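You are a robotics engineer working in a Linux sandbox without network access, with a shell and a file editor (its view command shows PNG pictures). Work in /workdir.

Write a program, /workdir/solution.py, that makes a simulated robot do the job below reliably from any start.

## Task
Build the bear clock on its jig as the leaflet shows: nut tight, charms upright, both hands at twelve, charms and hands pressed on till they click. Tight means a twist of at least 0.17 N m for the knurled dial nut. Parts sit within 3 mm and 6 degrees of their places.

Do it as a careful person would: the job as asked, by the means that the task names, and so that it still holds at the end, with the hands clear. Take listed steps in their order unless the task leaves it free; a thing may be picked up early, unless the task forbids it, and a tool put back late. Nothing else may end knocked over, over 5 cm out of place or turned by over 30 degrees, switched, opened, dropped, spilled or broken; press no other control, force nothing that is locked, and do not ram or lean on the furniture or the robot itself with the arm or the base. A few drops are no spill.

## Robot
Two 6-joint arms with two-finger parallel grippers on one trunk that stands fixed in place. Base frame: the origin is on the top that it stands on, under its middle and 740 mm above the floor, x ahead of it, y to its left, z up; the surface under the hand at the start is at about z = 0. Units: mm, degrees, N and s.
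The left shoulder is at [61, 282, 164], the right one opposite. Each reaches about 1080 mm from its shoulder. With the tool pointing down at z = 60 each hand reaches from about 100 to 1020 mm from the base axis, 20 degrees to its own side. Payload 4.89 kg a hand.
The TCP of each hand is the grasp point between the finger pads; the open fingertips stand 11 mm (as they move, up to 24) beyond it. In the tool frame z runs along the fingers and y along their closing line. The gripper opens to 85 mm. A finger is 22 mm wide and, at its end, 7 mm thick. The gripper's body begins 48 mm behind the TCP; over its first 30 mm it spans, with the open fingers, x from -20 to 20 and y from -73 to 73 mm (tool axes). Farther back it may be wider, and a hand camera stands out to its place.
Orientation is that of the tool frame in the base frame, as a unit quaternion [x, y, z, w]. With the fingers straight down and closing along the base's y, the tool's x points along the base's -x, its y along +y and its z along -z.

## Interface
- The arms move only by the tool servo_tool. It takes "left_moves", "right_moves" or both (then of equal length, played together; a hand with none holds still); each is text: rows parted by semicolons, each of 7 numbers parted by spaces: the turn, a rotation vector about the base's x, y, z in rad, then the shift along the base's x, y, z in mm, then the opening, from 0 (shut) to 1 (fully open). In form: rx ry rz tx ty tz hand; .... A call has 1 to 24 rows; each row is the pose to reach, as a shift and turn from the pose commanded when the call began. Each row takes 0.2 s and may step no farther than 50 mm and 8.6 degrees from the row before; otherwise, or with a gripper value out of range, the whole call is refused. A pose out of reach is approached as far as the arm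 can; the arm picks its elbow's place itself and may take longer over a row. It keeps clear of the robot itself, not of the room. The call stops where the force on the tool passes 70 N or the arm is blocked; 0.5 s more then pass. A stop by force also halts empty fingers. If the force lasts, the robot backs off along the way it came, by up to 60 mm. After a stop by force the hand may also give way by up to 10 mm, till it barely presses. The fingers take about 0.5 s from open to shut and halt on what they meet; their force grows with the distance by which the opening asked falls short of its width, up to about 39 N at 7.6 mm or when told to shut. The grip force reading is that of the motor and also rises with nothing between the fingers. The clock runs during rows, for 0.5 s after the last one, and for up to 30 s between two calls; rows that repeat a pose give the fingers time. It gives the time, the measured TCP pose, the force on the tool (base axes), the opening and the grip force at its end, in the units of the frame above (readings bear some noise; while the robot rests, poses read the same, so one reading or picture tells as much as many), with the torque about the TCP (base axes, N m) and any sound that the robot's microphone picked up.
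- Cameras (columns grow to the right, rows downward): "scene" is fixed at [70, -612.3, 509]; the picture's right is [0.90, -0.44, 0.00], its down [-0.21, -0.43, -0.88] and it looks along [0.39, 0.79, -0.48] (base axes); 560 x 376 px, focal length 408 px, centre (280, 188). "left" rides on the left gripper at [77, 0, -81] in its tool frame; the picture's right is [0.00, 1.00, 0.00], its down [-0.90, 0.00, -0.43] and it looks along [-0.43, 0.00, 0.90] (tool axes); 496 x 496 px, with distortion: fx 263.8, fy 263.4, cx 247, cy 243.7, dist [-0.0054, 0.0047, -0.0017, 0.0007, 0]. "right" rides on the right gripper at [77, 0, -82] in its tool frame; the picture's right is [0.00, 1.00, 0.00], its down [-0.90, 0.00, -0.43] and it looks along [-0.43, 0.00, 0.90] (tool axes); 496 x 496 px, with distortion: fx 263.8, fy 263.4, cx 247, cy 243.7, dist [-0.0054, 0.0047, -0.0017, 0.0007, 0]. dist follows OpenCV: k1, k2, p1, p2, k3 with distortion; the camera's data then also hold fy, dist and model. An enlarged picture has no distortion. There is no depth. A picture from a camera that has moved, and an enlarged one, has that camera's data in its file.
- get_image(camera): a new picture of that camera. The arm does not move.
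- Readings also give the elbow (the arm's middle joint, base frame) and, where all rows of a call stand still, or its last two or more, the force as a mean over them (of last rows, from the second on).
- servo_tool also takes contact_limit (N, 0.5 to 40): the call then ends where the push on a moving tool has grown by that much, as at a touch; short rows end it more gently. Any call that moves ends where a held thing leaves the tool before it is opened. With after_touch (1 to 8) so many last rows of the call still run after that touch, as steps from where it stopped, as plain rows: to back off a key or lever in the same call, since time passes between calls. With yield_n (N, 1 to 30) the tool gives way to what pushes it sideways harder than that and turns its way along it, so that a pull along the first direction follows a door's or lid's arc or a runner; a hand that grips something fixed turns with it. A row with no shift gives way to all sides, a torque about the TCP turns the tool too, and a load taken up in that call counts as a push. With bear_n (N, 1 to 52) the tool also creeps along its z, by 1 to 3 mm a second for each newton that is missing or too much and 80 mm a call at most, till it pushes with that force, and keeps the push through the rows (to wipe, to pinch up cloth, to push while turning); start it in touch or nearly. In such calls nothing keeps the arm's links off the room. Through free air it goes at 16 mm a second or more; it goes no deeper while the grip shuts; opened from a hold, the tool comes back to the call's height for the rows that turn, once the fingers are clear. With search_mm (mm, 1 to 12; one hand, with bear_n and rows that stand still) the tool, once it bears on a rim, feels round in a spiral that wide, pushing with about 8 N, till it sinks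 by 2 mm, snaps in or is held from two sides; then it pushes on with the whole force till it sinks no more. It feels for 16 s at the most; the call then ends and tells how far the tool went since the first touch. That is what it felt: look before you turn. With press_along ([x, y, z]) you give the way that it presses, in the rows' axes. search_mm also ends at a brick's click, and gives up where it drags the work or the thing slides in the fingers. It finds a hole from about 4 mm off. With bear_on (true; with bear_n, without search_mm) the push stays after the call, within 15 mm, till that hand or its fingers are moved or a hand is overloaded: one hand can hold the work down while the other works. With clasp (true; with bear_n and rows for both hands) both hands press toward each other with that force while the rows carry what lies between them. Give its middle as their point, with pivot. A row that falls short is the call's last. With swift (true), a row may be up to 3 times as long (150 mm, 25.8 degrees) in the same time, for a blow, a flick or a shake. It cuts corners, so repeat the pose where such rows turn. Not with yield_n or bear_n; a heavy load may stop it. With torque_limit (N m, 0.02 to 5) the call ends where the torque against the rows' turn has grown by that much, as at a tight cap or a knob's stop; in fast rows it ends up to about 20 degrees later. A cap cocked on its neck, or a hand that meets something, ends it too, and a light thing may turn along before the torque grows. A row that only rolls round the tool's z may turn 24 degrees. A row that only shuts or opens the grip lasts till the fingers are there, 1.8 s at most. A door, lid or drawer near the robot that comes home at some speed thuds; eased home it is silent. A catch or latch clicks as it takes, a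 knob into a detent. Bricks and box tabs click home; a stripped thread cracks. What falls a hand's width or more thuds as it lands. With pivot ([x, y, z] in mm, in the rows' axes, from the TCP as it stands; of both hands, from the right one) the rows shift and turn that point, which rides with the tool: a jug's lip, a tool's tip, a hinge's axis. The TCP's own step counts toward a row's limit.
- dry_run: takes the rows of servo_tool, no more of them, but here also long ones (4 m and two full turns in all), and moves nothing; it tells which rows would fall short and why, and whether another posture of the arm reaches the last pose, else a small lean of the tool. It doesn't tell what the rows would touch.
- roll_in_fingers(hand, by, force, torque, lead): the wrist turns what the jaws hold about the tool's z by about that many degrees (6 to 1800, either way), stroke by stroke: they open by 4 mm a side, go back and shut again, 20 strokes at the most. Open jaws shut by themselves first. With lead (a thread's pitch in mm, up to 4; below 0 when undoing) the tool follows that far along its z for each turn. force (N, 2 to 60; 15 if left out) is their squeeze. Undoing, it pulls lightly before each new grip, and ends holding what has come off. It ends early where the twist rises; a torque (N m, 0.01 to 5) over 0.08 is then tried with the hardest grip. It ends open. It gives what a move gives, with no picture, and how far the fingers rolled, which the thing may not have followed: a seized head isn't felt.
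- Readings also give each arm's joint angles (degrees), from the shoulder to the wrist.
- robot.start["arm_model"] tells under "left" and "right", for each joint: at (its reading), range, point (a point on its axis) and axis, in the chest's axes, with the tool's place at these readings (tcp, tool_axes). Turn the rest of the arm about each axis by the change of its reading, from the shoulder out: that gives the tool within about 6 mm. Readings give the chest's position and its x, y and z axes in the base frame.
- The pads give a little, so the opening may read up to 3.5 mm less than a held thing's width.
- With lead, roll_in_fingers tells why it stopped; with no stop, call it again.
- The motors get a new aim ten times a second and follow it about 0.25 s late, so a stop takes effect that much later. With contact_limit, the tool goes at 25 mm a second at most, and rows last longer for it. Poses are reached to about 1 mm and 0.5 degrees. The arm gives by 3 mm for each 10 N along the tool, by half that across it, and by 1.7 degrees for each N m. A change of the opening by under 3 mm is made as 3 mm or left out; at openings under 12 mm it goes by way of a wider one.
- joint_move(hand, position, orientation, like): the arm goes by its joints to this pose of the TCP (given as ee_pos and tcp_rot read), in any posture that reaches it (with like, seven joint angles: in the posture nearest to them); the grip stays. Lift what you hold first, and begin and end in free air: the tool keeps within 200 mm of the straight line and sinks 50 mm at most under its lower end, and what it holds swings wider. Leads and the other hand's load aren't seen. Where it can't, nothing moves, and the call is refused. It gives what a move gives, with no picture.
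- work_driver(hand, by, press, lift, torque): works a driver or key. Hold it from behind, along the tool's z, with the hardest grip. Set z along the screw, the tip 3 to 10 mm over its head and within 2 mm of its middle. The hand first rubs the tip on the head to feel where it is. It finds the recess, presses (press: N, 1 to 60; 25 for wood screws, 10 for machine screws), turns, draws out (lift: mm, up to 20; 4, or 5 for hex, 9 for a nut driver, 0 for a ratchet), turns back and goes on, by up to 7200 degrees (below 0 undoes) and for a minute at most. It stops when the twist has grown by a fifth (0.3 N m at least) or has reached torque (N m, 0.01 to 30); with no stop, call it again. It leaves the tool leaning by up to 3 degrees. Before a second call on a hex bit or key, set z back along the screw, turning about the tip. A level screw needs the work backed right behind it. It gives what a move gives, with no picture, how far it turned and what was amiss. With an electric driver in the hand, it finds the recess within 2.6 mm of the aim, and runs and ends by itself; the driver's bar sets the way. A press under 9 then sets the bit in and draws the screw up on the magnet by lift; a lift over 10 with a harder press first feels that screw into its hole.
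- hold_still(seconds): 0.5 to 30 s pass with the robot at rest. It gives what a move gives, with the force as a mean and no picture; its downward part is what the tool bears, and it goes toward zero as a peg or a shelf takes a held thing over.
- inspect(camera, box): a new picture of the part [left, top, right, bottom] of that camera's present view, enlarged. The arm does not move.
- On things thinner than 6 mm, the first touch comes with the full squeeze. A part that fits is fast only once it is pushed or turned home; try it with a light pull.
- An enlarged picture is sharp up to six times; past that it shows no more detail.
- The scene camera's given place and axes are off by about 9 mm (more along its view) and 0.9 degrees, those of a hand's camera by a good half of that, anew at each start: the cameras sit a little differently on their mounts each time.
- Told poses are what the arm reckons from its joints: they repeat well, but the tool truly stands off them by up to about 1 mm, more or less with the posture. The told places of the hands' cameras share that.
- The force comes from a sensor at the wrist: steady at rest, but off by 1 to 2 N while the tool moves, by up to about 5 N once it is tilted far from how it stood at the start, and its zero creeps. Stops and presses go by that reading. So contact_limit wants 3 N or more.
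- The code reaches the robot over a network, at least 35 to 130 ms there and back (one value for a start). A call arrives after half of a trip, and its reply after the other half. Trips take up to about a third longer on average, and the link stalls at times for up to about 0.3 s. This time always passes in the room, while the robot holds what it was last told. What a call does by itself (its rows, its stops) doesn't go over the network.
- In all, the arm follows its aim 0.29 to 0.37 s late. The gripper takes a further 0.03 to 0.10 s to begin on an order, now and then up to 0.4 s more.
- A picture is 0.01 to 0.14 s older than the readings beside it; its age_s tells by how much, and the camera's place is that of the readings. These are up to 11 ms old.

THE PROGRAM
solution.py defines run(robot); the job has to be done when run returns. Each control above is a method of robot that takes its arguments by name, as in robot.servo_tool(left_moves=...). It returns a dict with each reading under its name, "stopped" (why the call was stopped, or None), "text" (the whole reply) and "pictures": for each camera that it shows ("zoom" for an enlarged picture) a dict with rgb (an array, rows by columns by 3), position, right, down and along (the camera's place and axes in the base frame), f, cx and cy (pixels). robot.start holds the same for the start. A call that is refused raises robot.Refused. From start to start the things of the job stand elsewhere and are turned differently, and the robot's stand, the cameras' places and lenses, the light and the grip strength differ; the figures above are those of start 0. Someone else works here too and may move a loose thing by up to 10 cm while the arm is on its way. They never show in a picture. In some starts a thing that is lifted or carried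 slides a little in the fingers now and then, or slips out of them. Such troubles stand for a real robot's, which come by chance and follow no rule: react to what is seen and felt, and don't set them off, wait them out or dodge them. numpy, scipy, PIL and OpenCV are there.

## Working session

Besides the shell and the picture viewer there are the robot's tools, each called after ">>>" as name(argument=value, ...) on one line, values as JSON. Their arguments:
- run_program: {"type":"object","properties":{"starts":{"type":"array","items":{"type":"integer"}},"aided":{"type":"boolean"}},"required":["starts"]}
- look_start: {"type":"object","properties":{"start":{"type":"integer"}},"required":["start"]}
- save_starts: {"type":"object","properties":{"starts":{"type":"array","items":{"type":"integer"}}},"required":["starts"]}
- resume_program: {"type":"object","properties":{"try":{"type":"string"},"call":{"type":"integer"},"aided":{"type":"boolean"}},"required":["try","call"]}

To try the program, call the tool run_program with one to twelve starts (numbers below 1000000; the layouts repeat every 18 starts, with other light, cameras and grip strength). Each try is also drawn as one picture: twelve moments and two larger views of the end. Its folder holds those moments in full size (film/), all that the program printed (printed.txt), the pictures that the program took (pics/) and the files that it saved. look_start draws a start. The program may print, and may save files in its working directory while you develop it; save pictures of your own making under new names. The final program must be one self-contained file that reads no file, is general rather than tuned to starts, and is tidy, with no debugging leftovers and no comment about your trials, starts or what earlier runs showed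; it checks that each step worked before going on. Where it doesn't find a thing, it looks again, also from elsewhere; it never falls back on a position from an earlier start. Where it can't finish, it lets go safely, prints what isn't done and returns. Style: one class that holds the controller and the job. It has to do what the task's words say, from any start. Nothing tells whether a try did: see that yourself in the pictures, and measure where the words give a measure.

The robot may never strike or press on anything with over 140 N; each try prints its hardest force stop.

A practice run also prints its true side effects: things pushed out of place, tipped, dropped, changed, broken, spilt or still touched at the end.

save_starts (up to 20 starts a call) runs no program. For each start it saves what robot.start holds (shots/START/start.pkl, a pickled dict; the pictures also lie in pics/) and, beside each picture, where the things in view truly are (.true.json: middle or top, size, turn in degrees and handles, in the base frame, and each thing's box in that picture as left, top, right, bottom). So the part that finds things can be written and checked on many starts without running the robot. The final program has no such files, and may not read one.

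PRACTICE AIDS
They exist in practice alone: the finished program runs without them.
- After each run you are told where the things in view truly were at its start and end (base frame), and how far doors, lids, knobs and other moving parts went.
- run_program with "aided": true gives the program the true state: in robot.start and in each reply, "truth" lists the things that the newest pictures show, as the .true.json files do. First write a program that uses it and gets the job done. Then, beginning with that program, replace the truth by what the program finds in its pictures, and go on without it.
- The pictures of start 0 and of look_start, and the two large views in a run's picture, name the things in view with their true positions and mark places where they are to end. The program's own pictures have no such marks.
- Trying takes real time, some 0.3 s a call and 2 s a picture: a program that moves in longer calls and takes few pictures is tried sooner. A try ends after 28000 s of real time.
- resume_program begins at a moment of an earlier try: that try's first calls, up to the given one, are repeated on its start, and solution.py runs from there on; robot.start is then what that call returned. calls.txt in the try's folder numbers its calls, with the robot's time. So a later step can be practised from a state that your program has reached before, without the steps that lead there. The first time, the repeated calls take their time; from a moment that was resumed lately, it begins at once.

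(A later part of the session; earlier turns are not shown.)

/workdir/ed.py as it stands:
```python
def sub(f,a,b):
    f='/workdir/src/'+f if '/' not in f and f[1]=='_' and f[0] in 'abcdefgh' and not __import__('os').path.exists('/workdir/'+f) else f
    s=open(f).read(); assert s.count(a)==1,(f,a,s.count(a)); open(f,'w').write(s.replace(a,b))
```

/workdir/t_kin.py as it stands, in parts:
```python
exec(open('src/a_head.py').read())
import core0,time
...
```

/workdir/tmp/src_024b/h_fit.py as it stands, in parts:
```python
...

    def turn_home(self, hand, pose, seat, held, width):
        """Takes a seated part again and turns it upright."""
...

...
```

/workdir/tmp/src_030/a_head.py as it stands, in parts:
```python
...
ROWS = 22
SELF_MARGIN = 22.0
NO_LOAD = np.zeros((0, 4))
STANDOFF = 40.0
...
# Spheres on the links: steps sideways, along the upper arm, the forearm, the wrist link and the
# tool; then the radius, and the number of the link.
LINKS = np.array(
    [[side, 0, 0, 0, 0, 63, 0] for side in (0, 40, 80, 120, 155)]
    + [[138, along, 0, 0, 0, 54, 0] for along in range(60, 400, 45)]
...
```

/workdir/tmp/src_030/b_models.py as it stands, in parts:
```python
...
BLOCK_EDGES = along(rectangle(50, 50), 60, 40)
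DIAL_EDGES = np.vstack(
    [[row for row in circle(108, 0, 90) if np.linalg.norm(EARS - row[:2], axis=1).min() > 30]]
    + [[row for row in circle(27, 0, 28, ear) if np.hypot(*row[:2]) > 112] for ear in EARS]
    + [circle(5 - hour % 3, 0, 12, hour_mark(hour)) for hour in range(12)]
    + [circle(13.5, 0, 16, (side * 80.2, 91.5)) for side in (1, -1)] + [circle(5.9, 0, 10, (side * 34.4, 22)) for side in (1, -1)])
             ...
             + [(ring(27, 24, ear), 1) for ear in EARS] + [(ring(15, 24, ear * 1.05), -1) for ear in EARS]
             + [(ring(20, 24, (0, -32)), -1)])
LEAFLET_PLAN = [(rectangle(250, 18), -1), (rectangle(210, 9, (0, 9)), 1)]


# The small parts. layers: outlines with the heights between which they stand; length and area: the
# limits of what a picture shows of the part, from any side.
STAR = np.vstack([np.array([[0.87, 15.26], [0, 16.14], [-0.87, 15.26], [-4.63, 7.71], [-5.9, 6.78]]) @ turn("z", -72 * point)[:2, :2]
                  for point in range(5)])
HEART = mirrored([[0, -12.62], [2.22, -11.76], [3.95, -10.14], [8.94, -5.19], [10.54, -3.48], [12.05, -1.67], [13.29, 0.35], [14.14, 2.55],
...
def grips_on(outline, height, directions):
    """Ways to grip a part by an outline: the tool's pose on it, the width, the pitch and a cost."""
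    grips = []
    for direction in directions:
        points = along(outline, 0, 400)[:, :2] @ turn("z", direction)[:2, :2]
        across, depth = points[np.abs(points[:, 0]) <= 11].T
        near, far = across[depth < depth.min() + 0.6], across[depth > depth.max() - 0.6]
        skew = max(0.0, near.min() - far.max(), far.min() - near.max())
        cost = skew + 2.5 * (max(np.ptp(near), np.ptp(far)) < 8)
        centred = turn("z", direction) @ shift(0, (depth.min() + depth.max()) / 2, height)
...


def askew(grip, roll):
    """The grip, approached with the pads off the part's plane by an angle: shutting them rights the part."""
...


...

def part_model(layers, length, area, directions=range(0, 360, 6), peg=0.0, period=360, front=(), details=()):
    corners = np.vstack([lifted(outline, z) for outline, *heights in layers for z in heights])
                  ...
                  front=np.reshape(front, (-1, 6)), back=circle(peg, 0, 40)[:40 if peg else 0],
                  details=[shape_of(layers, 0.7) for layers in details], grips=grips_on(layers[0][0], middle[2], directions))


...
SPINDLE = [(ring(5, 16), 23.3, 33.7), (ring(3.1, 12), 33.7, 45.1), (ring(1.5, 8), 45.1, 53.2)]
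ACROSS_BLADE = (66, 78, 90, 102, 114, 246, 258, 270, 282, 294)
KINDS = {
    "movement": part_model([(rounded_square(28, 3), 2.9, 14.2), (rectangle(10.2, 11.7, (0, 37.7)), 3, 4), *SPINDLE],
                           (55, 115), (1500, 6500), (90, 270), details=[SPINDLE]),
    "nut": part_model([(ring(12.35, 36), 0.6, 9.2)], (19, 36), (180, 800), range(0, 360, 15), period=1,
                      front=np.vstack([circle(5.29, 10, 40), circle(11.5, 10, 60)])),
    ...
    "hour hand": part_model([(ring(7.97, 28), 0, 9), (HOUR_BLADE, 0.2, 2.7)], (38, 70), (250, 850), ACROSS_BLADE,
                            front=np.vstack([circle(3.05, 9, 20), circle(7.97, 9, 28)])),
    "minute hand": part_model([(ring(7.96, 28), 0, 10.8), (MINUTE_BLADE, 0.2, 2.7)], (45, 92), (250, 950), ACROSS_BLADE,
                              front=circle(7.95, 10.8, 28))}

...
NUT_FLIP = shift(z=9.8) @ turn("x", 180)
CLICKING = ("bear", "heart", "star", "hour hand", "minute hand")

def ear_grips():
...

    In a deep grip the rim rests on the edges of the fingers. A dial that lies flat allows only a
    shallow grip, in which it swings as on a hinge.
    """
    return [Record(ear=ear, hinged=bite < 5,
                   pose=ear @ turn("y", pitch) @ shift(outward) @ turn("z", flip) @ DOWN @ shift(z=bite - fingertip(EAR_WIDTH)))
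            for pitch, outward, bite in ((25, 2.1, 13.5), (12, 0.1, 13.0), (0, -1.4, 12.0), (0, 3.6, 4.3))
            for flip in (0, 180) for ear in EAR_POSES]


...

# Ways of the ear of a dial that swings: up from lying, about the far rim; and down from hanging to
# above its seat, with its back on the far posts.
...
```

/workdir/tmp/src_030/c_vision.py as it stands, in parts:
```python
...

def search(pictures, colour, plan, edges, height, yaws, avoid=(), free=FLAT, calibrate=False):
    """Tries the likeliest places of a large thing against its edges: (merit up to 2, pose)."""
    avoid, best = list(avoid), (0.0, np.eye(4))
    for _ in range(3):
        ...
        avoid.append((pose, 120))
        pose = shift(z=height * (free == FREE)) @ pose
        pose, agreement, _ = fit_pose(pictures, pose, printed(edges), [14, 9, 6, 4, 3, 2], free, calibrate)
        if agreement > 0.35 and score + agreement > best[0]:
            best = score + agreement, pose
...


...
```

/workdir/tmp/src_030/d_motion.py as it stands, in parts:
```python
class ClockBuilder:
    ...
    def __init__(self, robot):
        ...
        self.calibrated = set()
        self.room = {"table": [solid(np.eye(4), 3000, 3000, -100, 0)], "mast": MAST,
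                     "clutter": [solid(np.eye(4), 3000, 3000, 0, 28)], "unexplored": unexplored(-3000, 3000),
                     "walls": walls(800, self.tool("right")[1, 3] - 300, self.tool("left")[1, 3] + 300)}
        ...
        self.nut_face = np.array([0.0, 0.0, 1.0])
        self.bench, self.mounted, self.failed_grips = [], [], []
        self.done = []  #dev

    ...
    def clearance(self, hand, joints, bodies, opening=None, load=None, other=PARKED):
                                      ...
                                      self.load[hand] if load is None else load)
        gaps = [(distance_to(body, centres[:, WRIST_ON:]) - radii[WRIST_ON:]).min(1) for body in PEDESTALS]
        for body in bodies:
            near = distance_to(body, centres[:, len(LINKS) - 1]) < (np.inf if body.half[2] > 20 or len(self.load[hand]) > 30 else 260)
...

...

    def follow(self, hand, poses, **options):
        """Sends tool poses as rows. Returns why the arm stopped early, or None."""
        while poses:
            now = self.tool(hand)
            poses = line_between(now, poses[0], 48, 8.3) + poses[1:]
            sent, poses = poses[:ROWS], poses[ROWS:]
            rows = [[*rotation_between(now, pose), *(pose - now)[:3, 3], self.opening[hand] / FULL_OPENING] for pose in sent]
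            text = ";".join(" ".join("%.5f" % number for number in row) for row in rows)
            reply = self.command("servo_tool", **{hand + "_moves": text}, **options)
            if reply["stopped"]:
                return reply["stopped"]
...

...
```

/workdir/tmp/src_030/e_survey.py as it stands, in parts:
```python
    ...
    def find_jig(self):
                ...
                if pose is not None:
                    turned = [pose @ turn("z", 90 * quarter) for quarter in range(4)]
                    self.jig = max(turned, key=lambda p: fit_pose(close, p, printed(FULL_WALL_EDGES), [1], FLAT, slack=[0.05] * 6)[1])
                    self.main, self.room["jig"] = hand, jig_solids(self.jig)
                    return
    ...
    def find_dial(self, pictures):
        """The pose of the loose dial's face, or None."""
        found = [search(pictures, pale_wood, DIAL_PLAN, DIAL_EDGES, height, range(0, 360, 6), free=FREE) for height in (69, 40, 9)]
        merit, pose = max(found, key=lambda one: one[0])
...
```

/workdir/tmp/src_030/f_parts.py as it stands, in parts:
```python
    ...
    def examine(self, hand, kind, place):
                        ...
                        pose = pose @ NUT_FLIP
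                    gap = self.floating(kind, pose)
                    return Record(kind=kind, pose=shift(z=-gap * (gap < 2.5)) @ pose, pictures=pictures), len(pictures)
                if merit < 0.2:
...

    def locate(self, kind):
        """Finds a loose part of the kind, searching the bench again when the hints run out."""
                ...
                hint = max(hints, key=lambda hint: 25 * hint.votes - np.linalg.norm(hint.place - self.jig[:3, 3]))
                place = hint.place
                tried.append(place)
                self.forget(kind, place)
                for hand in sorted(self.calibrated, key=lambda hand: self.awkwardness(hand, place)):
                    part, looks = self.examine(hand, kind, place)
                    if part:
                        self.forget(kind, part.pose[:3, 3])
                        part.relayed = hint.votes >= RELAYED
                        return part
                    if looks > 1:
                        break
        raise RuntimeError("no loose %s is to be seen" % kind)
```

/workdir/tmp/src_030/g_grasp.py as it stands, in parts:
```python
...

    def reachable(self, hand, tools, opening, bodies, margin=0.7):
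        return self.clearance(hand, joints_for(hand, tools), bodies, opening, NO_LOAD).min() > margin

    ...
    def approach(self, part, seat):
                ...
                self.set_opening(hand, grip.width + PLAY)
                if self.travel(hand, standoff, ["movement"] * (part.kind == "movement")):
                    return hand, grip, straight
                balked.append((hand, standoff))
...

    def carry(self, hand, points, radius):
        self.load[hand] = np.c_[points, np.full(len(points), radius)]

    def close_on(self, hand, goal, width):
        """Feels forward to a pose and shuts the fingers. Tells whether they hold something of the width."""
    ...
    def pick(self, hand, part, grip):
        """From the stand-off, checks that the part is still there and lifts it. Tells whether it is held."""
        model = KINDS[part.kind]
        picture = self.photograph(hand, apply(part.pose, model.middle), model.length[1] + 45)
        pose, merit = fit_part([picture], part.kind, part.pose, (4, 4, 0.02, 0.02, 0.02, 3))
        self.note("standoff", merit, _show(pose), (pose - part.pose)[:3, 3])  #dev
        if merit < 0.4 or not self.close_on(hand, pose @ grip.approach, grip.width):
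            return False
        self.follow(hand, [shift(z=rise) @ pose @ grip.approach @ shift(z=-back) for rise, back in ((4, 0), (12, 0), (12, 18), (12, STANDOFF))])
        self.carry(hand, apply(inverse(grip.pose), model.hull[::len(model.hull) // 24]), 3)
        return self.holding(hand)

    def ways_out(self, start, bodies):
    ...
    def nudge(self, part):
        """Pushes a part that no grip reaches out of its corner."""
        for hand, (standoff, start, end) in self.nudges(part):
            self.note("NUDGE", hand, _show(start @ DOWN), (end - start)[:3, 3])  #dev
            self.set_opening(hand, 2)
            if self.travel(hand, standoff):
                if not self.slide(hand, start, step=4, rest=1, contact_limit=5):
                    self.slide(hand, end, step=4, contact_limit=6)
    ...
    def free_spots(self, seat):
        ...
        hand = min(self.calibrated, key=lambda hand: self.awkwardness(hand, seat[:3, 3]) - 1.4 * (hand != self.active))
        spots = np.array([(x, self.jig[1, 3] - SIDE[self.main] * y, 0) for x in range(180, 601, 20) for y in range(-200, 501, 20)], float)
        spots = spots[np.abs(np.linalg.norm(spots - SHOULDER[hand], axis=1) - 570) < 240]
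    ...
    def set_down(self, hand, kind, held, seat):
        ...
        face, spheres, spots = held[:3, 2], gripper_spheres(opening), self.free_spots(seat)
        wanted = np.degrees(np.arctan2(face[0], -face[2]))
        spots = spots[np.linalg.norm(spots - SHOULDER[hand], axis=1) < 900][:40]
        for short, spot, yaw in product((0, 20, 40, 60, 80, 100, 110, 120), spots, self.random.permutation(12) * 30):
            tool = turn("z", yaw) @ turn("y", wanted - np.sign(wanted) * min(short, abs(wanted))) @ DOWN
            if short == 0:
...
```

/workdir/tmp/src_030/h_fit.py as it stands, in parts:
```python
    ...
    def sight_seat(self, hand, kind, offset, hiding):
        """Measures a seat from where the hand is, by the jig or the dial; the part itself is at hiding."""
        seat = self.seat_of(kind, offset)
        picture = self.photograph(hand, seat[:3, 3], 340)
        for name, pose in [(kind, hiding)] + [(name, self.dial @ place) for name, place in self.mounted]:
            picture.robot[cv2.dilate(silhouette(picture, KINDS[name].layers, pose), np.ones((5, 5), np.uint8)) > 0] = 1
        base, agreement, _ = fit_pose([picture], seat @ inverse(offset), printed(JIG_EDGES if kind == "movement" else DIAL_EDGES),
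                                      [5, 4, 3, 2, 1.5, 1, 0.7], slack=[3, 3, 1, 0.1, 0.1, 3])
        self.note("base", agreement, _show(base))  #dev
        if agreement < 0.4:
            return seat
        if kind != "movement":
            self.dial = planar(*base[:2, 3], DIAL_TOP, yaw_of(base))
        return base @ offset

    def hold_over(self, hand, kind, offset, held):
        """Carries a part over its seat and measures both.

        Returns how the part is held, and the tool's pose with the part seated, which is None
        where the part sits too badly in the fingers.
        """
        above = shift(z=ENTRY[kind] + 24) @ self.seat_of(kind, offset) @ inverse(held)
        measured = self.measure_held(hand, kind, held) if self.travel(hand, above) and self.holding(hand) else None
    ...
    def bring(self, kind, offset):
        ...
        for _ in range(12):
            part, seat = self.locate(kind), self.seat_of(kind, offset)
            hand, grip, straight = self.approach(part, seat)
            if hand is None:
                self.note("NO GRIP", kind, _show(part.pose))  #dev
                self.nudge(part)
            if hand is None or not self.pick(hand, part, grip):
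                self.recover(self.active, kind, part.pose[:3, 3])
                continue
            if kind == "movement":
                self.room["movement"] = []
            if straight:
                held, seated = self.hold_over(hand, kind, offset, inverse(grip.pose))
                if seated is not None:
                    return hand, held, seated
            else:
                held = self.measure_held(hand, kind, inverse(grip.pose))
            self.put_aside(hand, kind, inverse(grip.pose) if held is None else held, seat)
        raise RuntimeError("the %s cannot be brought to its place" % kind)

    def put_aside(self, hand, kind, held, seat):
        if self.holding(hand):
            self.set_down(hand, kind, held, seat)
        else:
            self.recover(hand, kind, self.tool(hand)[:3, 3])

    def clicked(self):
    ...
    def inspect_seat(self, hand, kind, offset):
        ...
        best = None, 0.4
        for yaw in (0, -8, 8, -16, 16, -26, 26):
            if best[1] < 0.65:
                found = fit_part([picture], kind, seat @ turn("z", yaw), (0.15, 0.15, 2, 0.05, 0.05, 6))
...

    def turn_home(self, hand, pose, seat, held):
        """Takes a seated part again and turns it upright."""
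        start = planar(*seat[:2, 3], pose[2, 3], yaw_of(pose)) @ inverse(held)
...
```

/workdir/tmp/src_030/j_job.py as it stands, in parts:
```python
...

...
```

```bash
cd /workdir; export OMP_NUM_THREADS=1
python3 - <<'E'
from ed import sub
S='/workdir/src/'
# ---- robot model
sub(S+'a_head.py','SELF_MARGIN = 22.0\n','SELF_MARGIN, PEDESTAL_MARGIN, HEEL_RADIUS = 22.0, 18.0, 60.0\n')
sub(S+'a_head.py','''# tool; then the radius, and the number of the link.
LINKS = np.array(
    [[side, 0, 0, 0, 0, 63, 0] for side in (0, 40, 80, 120, 155)]''','''# tool; then the radius, and the number of the link. The first is the heel of the upper arm, which
# passes over the bare dial but not over what is mounted on it.
LINKS = np.array(
    [[138, -28, 0, 0, 0, 30, 0]]
    + [[side, 0, 0, 0, 0, 63, 0] for side in (0, 40, 80, 120, 155)]''')
sub(S+'d_motion.py','''- radii[WRIST_ON:]).min(1) for body in PEDESTALS]
''','''- radii[WRIST_ON:]).min(1) - PEDESTAL_MARGIN for body in PEDESTALS]
        gaps += [distance_to(body, centres[:, 0]) - HEEL_RADIUS for body in self.room["mounted"]]
''')
sub(S+'d_motion.py','''"mast": MAST,
''','''"mast": MAST, "mounted": [],
''')
sub(S+'d_motion.py','''        self.bench, self.mounted, self.failed_grips = [], [], []
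''','''        self.bench, self.mounted, self.failed_grips, self.unconfirmed = [], [], [], []
''')
sub(S+'d_motion.py','''    def follow(self, hand, poses, **options):
        """Sends tool poses as rows. Returns why the arm stopped early, or None."""
        while poses:
            now = self.tool(hand)
            poses = line_between(now, poses[0], 48, 8.3) + poses[1:]
            sent, poses = poses[:ROWS], poses[ROWS:]
            rows = [[*rotation_between(now, pose), *(pose - now)[:3, 3], self.opening[hand] / FULL_OPENING] for pose in sent]
            text = ";".join(" ".join("%.5f" % number for number in row) for row in rows)
            reply = self.command("servo_tool", **{hand + "_moves": text}, **options)
''','''    def rows(self, hand, poses):
        """Tool poses as the argument of a move."""
        now = self.tool(hand)
        rows = [[*rotation_between(now, pose), *(pose - now)[:3, 3], self.opening[hand] / FULL_OPENING] for pose in poses]
        return {hand + "_moves": ";".join(" ".join("%.5f" % number for number in row) for row in rows)}

    def attainable(self, hand, poses):
        """Asks the robot whether the tool would get to the poses from where it is."""
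        reply = self.command("dry_run", **self.rows(hand, poses))
        if "fall short" in reply["text"]: self.note("DRY", reply["text"][:200])  #dev
        return "fall short" not in reply["text"]

    def follow(self, hand, poses, **options):
        """Sends tool poses as rows. Returns why the arm stopped early, or None."""
        while poses:
            poses = line_between(self.tool(hand), poses[0], 48, 8.3) + poses[1:]
            sent, poses = poses[:ROWS], poses[ROWS:]
            reply = self.command("servo_tool", **self.rows(hand, sent), **options)
''')
# ---- models
sub(S+'b_models.py','''             + [(ring(20, 24, (0, -32)), -1)])
''','''             + [(MUZZLE, -1)])
''')
sub(S+'b_models.py','''DIAL_EDGES = np.vstack(
    [[row for row in circle(108, 0, 90) if np.linalg.norm(EARS - row[:2], axis=1).min() > 30]]
    + [[row for row in circle(27, 0, 28, ear) if np.hypot(*row[:2]) > 112] for ear in EARS]
    + [circle(5''','''HANGER_EDGES = np.array([row for row in along(rectangle(10.2, 11.7, (0, 37.7)), 4, 80) if row[1] > 30])
DIAL_RIM = np.vstack([[row for row in circle(108, 0, 90) if np.linalg.norm(EARS - row[:2], axis=1).min() > 30]]
                     + [[row for row in circle(27, 0, 28, ear) if np.hypot(*row[:2]) > 112] for ear in EARS])
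MUZZLE = ring(1, 12) * [22, 16] + [0, -43]
DIAL_EDGES = np.vstack(
    [DIAL_RIM] + [circle(5''')
sub(S+'b_models.py','''LEAFLET_PLAN = [(rectangle(250, 18), -1), (rectangle(210, 9, (0, 9)), 1)]
''','''LEAFLET_PLAN = [(rectangle(250, 18), -1), (rectangle(210, 9, (0, 9)), 1)]

# The same for a dial that leans, as groups of points: on both sides of its rim, and of its printed patches.
DIAL_SPOTS = ([(DIAL_RIM[::2, :3] + step * np.cross(DIAL_RIM[::2, 3:], [0, 0, 1]), sign) for step, sign in ((-5, 1), (9, -1))]
              + [(lifted(np.vstack([*(ring(radius, 10, ear * 1.05) for ear in EARS), (MUZZLE + [0, 43]) * scale - [0, 43]]), 0), sign)
                 for radius, scale, sign in ((9, 0.8, -1), (18, 1.5, 1))])
''')
sub(S+'b_models.py','''    """Ways to grip a part by an outline: the tool's pose on it, the width, the pitch and a cost."""
    grips = []
    for direction in directions:
''','''    """Ways to grip a part by an outline: the tool's pose on it, the width, the pitch and a cost.

    directions holds a cost for each direction in which the fingers may close.
    """
    grips = []
    for direction, cost in directions.items():
''')
sub(S+'b_models.py','''        cost = skew + 2.5''','''        cost += skew + 2.5''')
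sub(S+'b_models.py','''def askew(grip, roll):''','''def face_grips(height):
    """Ways to grip a hub that lies on its side, by its two faces."""
    poses = [shift(z=height / 2) @ turn("z", direction) @ turn("x", side) @ DOWN @ shift(z=3.5 - fingertip(height))
             for direction, side in product(range(0, 360, 15), (90, -90))]
    return [Record(pose=pose, approach=pose, width=height, pitch=90, plain=False, cost=3.0) for pose in poses]


def askew(grip, roll):''')
sub(S+'b_models.py','''def part_model(layers, length, area, directions=range(0, 360, 6), peg=0.0, period=360, front=(), details=()):''',
'''def part_model(layers, length, area, directions=dict.fromkeys(range(0, 360, 6), 0), peg=0.0, period=360, front=(), details=(), hub=False):''')
sub(S+'b_models.py','''details], grips=grips_on(layers[0][0], middle[2], directions))''','''details],
                  grips=grips_on(layers[0][0], middle[2], directions) + face_grips(2 * middle[2]) * hub)''')
sub(S+'b_models.py','''ACROSS_BLADE = (66, 78, 90, 102, 114, 246, 258, 270, 282, 294)''','''ACROSS_BLADE = {side + aslant: abs(aslant) / 6 for side in (90, 270) for aslant in (0, -12, 12, -24, 24)}''')
sub(S+'b_models.py','''(1500, 6500), (90, 270), details''','''(1500, 6500), {90: 0, 270: 0}, details''')
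sub(S+'b_models.py','''(180, 800), range(0, 360, 15), period=1,''','''(180, 800), dict.fromkeys(range(0, 360, 15), 0), period=1,''')
sub(S+'b_models.py','''circle(7.97, 9, 28)])),''','''circle(7.97, 9, 28)]), hub=True),''')
sub(S+'b_models.py','''front=circle(7.95, 10.8, 28))}''','''front=circle(7.95, 10.8, 28), hub=True)}''')
sub(S+'b_models.py','''CLICKING = ("bear", "heart", "star", "hour hand", "minute hand")''','''POINTERS = ("hour hand", "minute hand")
CLICKING = ("bear", "heart", "star", *POINTERS)''')
sub(S+'b_models.py','''    shallow grip, in which it swings as on a hinge.
    """
    return [Record(ear=ear, hinged=bite < 5,''','''    shallow grip, in which it swings as on a hinge; drag is the share by which its far rim then
    follows the ear while that is raised.
    """
    return [Record(ear=ear, hinged=bite < 5, drag=drag,''')
sub(S+'b_models.py','''            for flip in (0, 180) for ear in EAR_POSES]''','''            for drag in ((0, 0.3, 0.6) if bite < 5 else (0,)) for flip in (0, 180) for ear in EAR_POSES]''')
sub(S+'b_models.py','''# Ways of the ear of a dial that swings''','''def hanging(grip):
    """Points of the dial, in the tool's frame, while it hangs from a hinged grip."""
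    return apply(inverse(grip.pose) @ at_ear(grip, turn("y", -88)), DIAL_POINTS)


def spheres_at(points, radius):
    return np.c_[points, np.full(len(points), radius)]


# Ways of the ear of a dial that swings''')
# ---- vision
sub(S+'c_vision.py','''def search(pictures, colour, plan, edges, height, yaws, avoid=(), free=FLAT, calibrate=False):
    """Tries the likeliest places of a large thing against its edges: (merit up to 2, pose)."""
''','''def best_quarter(pictures, pose, edges):
    """Of the four quarter turns of a square thing, the one in which the telling edges show best."""
    turned = [pose @ turn("z", 90 * quarter) for quarter in range(4)]
    return max(turned, key=lambda one: fit_pose(pictures, one, printed(edges), [1], FLAT, slack=[0.05] * 6)[1])


def lean_dial(pictures, pose):
    """Shifts and tilts a rough pose of the dial, by narrowing random trials, till its spots have their colours."""
    random, best = np.random.default_rng(0), np.zeros((1, 6))
    points = np.vstack([spots for spots, _ in DIAL_SPOTS])
    weights = np.concatenate([np.full(len(spots), sign / len(spots)) for spots, sign in DIAL_SPOTS])
    fields = [cv2.blur((2 * pale_wood(picture) - 1).astype(np.float32) * (1 - picture.robot), (5, 5)) for picture in pictures]
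    for spread in 0.7 ** np.arange(9):
        changes = random.choice(best, 900) + spread * random.normal(0, [10, 10, 25, 20, 20, 16], (900, 6))
        placed = apply_each(np.array([pose @ twist(change) for change in changes]), points)
        scores = sum(sample(field, project(picture, placed)) @ weights for picture, field in zip(pictures, fields))
        best = changes[np.argsort(-scores)[:20]]
    return pose @ twist(best[0])


def search(pictures, colour, plan, edges, height, yaws, avoid=(), loose=False, calibrate=False):
    """Tries the likeliest places of a large thing against its edges: (merit up to 2, pose).

    All stand flat on the table but the dial, which is loose.
    """
''')
sub(S+'c_vision.py','''        pose = shift(z=height * (free == FREE)) @ pose
        pose, agreement, _ = fit_pose(pictures, pose, printed(edges), [14, 9, 6, 4, 3, 2], free, calibrate)
        if agreement > 0.35 and''','''        pose = lean_dial(pictures, shift(z=height) @ pose) if loose else pose
        pose, agreement, _ = fit_pose(pictures, pose, printed(edges), [14, 9, 6, 4, 3, 2][loose:], FREE if loose else FLAT, calibrate)
        if agreement > (0.5 if loose else 0.35) and''')
sub(S+'e_survey.py','''                    turned = [pose @ turn("z", 90 * quarter) for quarter in range(4)]
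                    self.jig = max(turned, key=lambda p: fit_pose(close, p, printed(FULL_WALL_EDGES), [1], FLAT, slack=[0.05] * 6)[1])
''','''                    self.jig = best_quarter(close, pose, FULL_WALL_EDGES)
''')
sub(S+'e_survey.py','range(0, 360, 6), free=FREE)','range(0, 360, 6), loose=True)')
# ---- parts
sub(S+'f_parts.py','''                    gap = self.floating(kind, pose)
                    return''','''                    if kind == "movement":
                        pose = best_quarter(pictures, pose, HANGER_EDGES)
                    gap = self.floating(kind, pose)
                    return''')
sub(S+'f_parts.py','''    def locate(self, kind):''','''    def identify(self, kind, hint):
        """The part that a hint points to, or None; the hint is used up."""
        self.forget(kind, hint.place)
        for hand in sorted(self.calibrated, key=lambda hand: self.awkwardness(hand, hint.place)):
            part, looks = self.examine(hand, kind, hint.place)
            if part:
                self.forget(kind, part.pose[:3, 3])
                part.relayed = hint.votes >= RELAYED
            if part or looks > 1:
                return part
        return None

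    def locate(self, kind):''')
sub(S+'f_parts.py','''                place = hint.place
                tried.append(place)
                self.forget(kind, place)
                for hand in sorted(self.calibrated, key=lambda hand: self.awkwardness(hand, place)):
                    part, looks = self.examine(hand, kind, place)
                    if part:
                        self.forget(kind, part.pose[:3, 3])
                        part.relayed = hint.votes >= RELAYED
                        return part
                    if looks > 1:
                        break
''','''                tried.append(hint.place)
                part = self.identify(kind, hint)
                if part:
                    return part
''')
# ---- grasp
sub(S+'g_grasp.py','''    def reachable(self, hand, tools, opening, bodies, margin=0.7):
        return self.clearance(hand, joints_for(hand, tools), bodies, opening, NO_LOAD).min() > margin''','''    def reachable(self, hand, tools, opening, bodies, margin=0.7, load=NO_LOAD):
        return self.clearance(hand, joints_for(hand, tools), bodies, opening, load).min() > margin''')
sub(S+'g_grasp.py','''                if self.travel(hand, standoff, ["movement"] * (part.kind == "movement")):
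                    return''','''                if self.travel(hand, standoff, ["movement"] * (part.kind == "movement")) and self.attainable(hand, [part.pose @ grip.approach]):
                    return''')
sub(S+'g_grasp.py','''    def carry(self, hand, points, radius):
        self.load[hand] = np.c_[points, np.full(len(points), radius)]

''','')
sub(S+'g_grasp.py','''        """From the stand-off, checks that the part is still there and lifts it. Tells whether it is held."""
''','''        """From the stand-off, checks that the part is still there and lifts it. Tells whether it is held.

        A part that is hidden or glares from here is taken once a second look has found it unmoved.
        """
''')
sub(S+'g_grasp.py','''        if merit < 0.4 or not self.close_on(hand, pose @ grip.approach, grip.width):
            return False
''','''        if merit < 0.4:
            pose = part.pose
            self.unconfirmed.append(pose[:3, 3])
            if (np.linalg.norm(self.unconfirmed - pose[:3, 3], axis=1) < 3).sum() < 2:
                return False
        if not self.close_on(hand, pose @ grip.approach, grip.width):
            return False
''')
sub(S+'g_grasp.py','''        self.carry(hand, apply(inverse(grip.pose), model.hull[::len(model.hull) // 24]), 3)
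        return self.holding(hand)
''','''        self.load[hand] = spheres_at(apply(inverse(grip.pose), model.hull[::len(model.hull) // 24]), 3)
        return self.holding(hand)

    def take(self, part, seat):
        """Picks a part up: returns the hand, the grip and whether it suits the seat. If that fails, looks again and returns three times None."""
        hand, grip, straight = self.approach(part, seat)
        if hand is None:
            self.note("NO GRIP", part.kind, _show(part.pose))  #dev
            self.nudge(part)
        elif self.pick(hand, part, grip):
            return hand, grip, straight
        self.recover(self.active, part.kind, part.pose[:3, 3])
        return None, None, None
''')
sub(S+'g_grasp.py','''        for hand, (standoff, start, end) in self.nudges(part):
            self.note("NUDGE", hand, _show(start @ DOWN), (end - start)[:3, 3])  #dev
            self.set_opening(hand, 2)
            if self.travel(hand, standoff):
''','''        for _, (hand, (standoff, start, end)) in zip(range(6), self.nudges(part)):
            self.note("NUDGE", hand, _show(start @ DOWN), (end - start)[:3, 3])  #dev
            self.set_opening(hand, 2)
            if self.travel(hand, standoff) and self.attainable(hand, [start, between(start, end, 0.5)]):
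''')
sub(S+'g_grasp.py','for y in range(-200, 501, 20)], float)','for y in range(-60, 501, 20)], float)')
sub(S+'g_grasp.py','''        wanted = np.degrees(np.arctan2(face[0], -face[2]))
''','''        by_faces = int(abs(face[1]) > 0.7)
        wanted = np.degrees(np.arctan2(face[by_faces], -face[2]))
''')
sub(S+'g_grasp.py','''product((0, 20, 40, 60, 80, 100, 110, 120), spots, self.random.permutation(12) * 30):
            tool = turn("z", yaw) @ turn("y", wanted''','''product((0, 20, 40, 50, 60, 80, 100, 110, 120), spots, self.random.permutation(12) * 30):
            tool = turn("z", yaw) @ turn("yx"[by_faces], wanted''')
# ---- fit
sub(S+'h_fit.py','''            part, seat = self.locate(kind), self.seat_of(kind, offset)
            hand, grip, straight = self.approach(part, seat)
            if hand is None:
                self.note("NO GRIP", kind, _show(part.pose))  #dev
                self.nudge(part)
            if hand is None or not self.pick(hand, part, grip):
                self.recover(self.active, kind, part.pose[:3, 3])
                continue
            if kind == "movement":
                self.room["movement"] = []
            if straight:
                held, seated = self.hold_over(hand, kind, offset, inverse(grip.pose))
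                if seated is not None:
                    return hand, held, seated
            else:
                held = self.measure_held(hand, kind, inverse(grip.pose))
            self.put_aside(hand, kind, inverse(grip.pose) if held is None else held, seat)
        raise RuntimeError("the %s cannot be brought to its place" % kind)

    def put_aside(self, hand, kind, held, seat):
        if self.holding(hand):
            self.set_down(hand, kind, held, seat)
        else:
            self.recover(hand, kind, self.tool(hand)[:3, 3])
''','''            seat = self.seat_of(kind, offset)
            hand, grip, straight = self.take(self.locate(kind), seat)
            if hand is None:
                continue
            if kind == "movement":
                self.room["movement"] = []
            held, seated = self.hold_over(hand, kind, offset, inverse(grip.pose)) if straight else (inverse(grip.pose), None)
            if seated is not None:
                return hand, held, seated
            self.put_aside(hand, kind, held, seat)
        raise RuntimeError("the %s cannot be brought to its place" % kind)

    def put_aside(self, hand, kind, held, seat):
        """Puts the held part down for a better grip, or looks for it if it is gone."""
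        if self.holding(hand):
            measured = self.measure_held(hand, kind, held)
            self.set_down(hand, kind, held if measured is None else measured, seat)
        else:
            self.recover(hand, kind, self.tool(hand)[:3, 3])
''')
sub(S+'h_fit.py','''        for yaw in (0, -8, 8, -16, 16, -26, 26):
''','''        for yaw in sorted(range(-63, 64, 7), key=abs)[:None if kind in POINTERS else 9]:
''')
sub(S+'h_fit.py','''    def turn_home(self, hand, pose, seat, held):''','''    def turn_home(self, hand, pose, seat, held, width):''')
sub(S+'h_fit.py','''        self.slide(hand, start @ shift(z=-STANDOFF))
        if self.close_on(hand, start, self.opening[hand] - 6):''','''        self.opening[hand] = width + 6
        self.slide(hand, start @ shift(z=-STANDOFF), rest=3)
        if self.close_on(hand, start, width):''')
sub(S+'h_fit.py','''        before, overshoot, presses = 0.0, 0.0, 0
        for attempt in range(9):
''','''        width, before, overshoot, presses = self.opening[hand] - 6, 0.0, 0.0, 0
        for attempt in range(9):
            if kind in POINTERS:
                self.set_opening(hand, FULL_OPENING)
''')
sub(S+'h_fit.py','''overshoot), held)''','''overshoot), held, width)''')
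# ---- dial
sub(S+'i_dial.py','''shift(*upright[:3, :3] @ step[:3, 3]) @ pose''','''shift(*upright[:3, :3] @ (step[:3, 3] * [1 - grip.drag, 1, 1])) @ pose''')
sub(S+'i_dial.py','''            steps = LAYING[::2] if grip.hinged else [shift(z=80)]
            if (self.reachable(hand, [tool, *self.lifting_way(grip, tool)[::3]], EAR_WIDTH, bodies)
''','''            way, steps = self.lifting_way(grip, tool), LAYING[::2] if grip.hinged else [shift(z=80)]
            if (self.reachable(hand, [tool, *way[::3]], EAR_WIDTH, bodies)
                    and (not grip.hinged or self.reachable(hand, way[-7:], EAR_WIDTH, [], 0.7, spheres_at(hanging(grip), 30)))
''')
sub(S+'i_dial.py','''self.note("dial grip", hand, grip.hinged, _show(grip.pose @ DOWN))''','''self.note("dial grip", hand, grip.hinged, grip.drag, _show(grip.pose @ DOWN))''')
sub(S+'i_dial.py','''            self.carry(hand, apply(inverse(grip.pose) @ at_ear(grip, turn("y", -88)), DIAL_POINTS), 8)
''','''            self.load[hand] = spheres_at(hanging(grip), 8)
''')
sub(S+'i_dial.py','''            self.carry(hand, apply(held, DIAL_POINTS), 6)
''','''            self.load[hand] = spheres_at(apply(held, DIAL_POINTS), 7.1)
''')
sub(S+'i_dial.py','''                if self.travel(hand, self.dial @ grip.pose @ shift(z=-STANDOFF)):
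''','''                if self.travel(hand, self.dial @ grip.pose @ shift(z=-STANDOFF)) and self.attainable(hand, [self.dial @ grip.pose]):
''')
# ---- job
sub(S+'j_job.py','''    def mount_movement(self):
''','''    def hemmed_in(self, place):
        """Whether the clock will be in the way of taking a part: on the jig, between it and an arm, or behind it."""
        offset = place - self.jig[:3, 3]
        near_arm = min(np.linalg.norm((place - shoulder)[:2]) for shoulder in SHOULDER.values()) < 240
        return np.linalg.norm(offset[:2]) < (170 if near_arm else 118) or SIDE[self.main] * offset[1] > 90

    def make_room(self):
        """Moves parts to free spots while they can still be reached."""
        for kind in ("nut", *CLICKING) * 2:
            for hint in [hint for hint in self.hints[kind] if 1 < hint.votes and self.hemmed_in(hint.place)]:
                part = self.identify(kind, hint)
                self.note("MAKE ROOM", kind, hint.place, part is not None)  #dev
                hand, grip, _ = self.take(part, self.jig @ shift(z=DIAL_TOP)) if part else (None, None, None)
                if hand:
                    self.put_aside(hand, kind, inverse(grip.pose), self.jig)

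    def mount_movement(self):
''')
sub(S+'j_job.py','''self.room["mounted"] = [column(self.dial, 12.5, 0, 10)]''','''self.room["mounted"].append(column(self.dial, 12.5, 0, 10))''')
sub(S+'i_dial.py','''        origin, seat = self.dial[:3, 3], self.sight_spindle()
''','''        self.make_room()
        origin, seat = self.dial[:3, 3], self.sight_spindle()
''')
sub(S+'i_dial.py','''420, 520, (25,)))
                return
''','''420, 520, (25, 25)))
                return self.make_room()
''')
E
grep -n "self.carry\|free=FREE\|NUT_FLIP" src/*.py | cut -c1-160
```

```text
src/b_models.py:172:NUT_FLIP = shift(z=9.8) @ turn("x", 180)
src/c_vision.py:159:def fit_pose(pictures, pose, evidence, reaches, free=FREE, calibrate=False, slack=None):
src/f_parts.py:94:                        pose = pose @ NUT_FLIP
src/h_fit.py:98:            held, seated = (held @ NUT_FLIP, None) if upside_down else self.hold_over(hand, kind, offset, held)
src/i_dial.py:119:        held = self.carry_dial(hand, grip, seat)
```

```bash
cd /workdir && wc -l src/*.py && ls && cat job.sh && cat build.py && cat lib.py | head -60
```

```text
   208 src/a_head.py
   234 src/b_models.py
   359 src/c_vision.py
   275 src/d_motion.py
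    94 src/e_survey.py
   137 src/f_parts.py
   267 src/g_grasp.py
   170 src/h_fit.py
   148 src/i_dial.py
    97 src/j_job.py
  1989 total
L.sh
__pycache__
build.py
c.py
core0.py
dev.py
e_data.py
e_dry.py
e_job.py
e_survey.py
ed.py
exp.py
job.sh
last.py
lib.py
m_dial.py
m_dial2.py
m_jig.py
m_jig2.py
m_mov.py
m_mov2.py
m_nest.py
m_parts.py
m_peg.py
m_rack.py
m_rack2.py
m_shape.py
m_shape2.py
pics
runs
sheet.py
shots
solution.py
src
st.sh
start0
t_block.py
t_cem.py
t_close.py
t_col.py
t_dbg.py
t_dial.py
t_dry.py
t_dry2.py
t_fit.py
t_hard.py
t_hard2.py
t_hard3.py
t_hard4.py
t_hard5.py
t_heard.py
t_hue.py
t_hue2.py
t_kin.py
t_lay.py
t_mos.py
t_mot.py
t_mov.py
t_re.py
t_self.py
t_self2.py
t_sight.py
t_stat.py
t_stat2.py
t_x.py
tmp
v.py
vis0.py
#!/bin/bash
# job.sh [until [run]] : dev build of the job (first <until> steps); resumes find their state by the clock
cd /workdir; cp e_job.py tmp/e.py
echo "UNTIL=${1:-0}; RESUME='$2'" >> tmp/e.py
python3 build.py tmp/e.py
"""build.py [experiment.py] -> dev solution.py ; build.py final -> clean solution.py"""
import sys,glob,re
def source(final=False):
    L=''.join(open(f).read() for f in sorted(glob.glob('/workdir/src/*.py'))).splitlines(True)
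    return ''.join(l.replace('  #final','') for l in L if not l.rstrip().endswith('#dev' if final else '#final'))
if __name__=='__main__':
    s=source()
    if sys.argv[1]=='final': s=source(True)
    else: s+=open('/workdir/dev.py').read()+'\n'+open(sys.argv[1]).read()
    open('/workdir/solution.py','w').write(s); compile(s,'solution.py','exec'); print(len(s.splitlines()),'lines')
"offline access: from lib import * gives the program's names and loaders"
import sys,pickle,glob,json,time,os
sys.path.insert(0,'/workdir')
import build
exec(compile(build.source()+open('/workdir/dev.py').read(),'/workdir/tmp/all.py','exec'))
open('/workdir/tmp/all.py','w').write(build.source()+open('/workdir/dev.py').read())
from sheet import sheet
from scipy.optimize import least_squares
show=_show
def rec(run): return pickle.load(open(f'/workdir/runs/{run}/rec.pkl','rb'))
def pics(run,R=None):
    R=R or rec(run); out=[]
    for p in R['pics']:
        p=Record(**p); p.rgb=cv2.imdecode(R['calls'][p.call-1-R['first']][2]['pictures']['zoom']['rgb'],1); out.append(p)
    return out
def bgr(p): return p.rgb[...,::-1].copy()
class Fake:
    class Refused(Exception): pass
    def __init__(s,start): s.start=start; s.n=0
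def offline(start):
    b=ClockBuilder(Fake(start)); b.note=lambda *a:print(*a); return b
def truth(s):
    T={}
    for f in glob.glob(f'/workdir/shots/{s%18}/pics/*.true.json'):
        for t in json.load(open(f))['things']: T[(t['name'],tuple(t['centre']))]=t
    return list(T.values())
def develop(run,tints=None):
    R=rec(run); P=pics(run,R)
    tints={h:table_tint([R['start']['pictures'][h]['rgb']]+[p.rgb for p in P if p.hand==h][:8]) for h in SIDE}
    for p in P:
        if not hasattr(p,'joints'): p.joints={p.hand:joints_for(p.hand,p.tool)[0],OTHER[p.hand]:PARKED}
        p.colours=colours(p.rgb,getattr(p,'tint',tints[p.hand])); p.smooth=cv2.GaussianBlur(p.rgb.astype(np.float32),(0,0),0.8); p.robot=robot_mask(p); p.fields={}
    return P
def overlay(p,pts,im=None,col=(0,255,0)):
    im=bgr(p) if im is None else im
    for u in project(p,pts):
        if abs(u).max()<3000: cv2.circle(im,(int(round(u[0])),int(round(u[1]))),1,col,-1)
    return im
def bycall(run):
    return {p.call:p for p in develop(run)}
def drawfit(p,kind,T,im=None,col=(0,255,0)):
    m=KINDS[kind]; return overlay(p,apply(T,np.vstack([contour_edges(p,s,T)[:,:3] for s in [m]+m.details]+[m.front[:,:3]])),im,col)
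```

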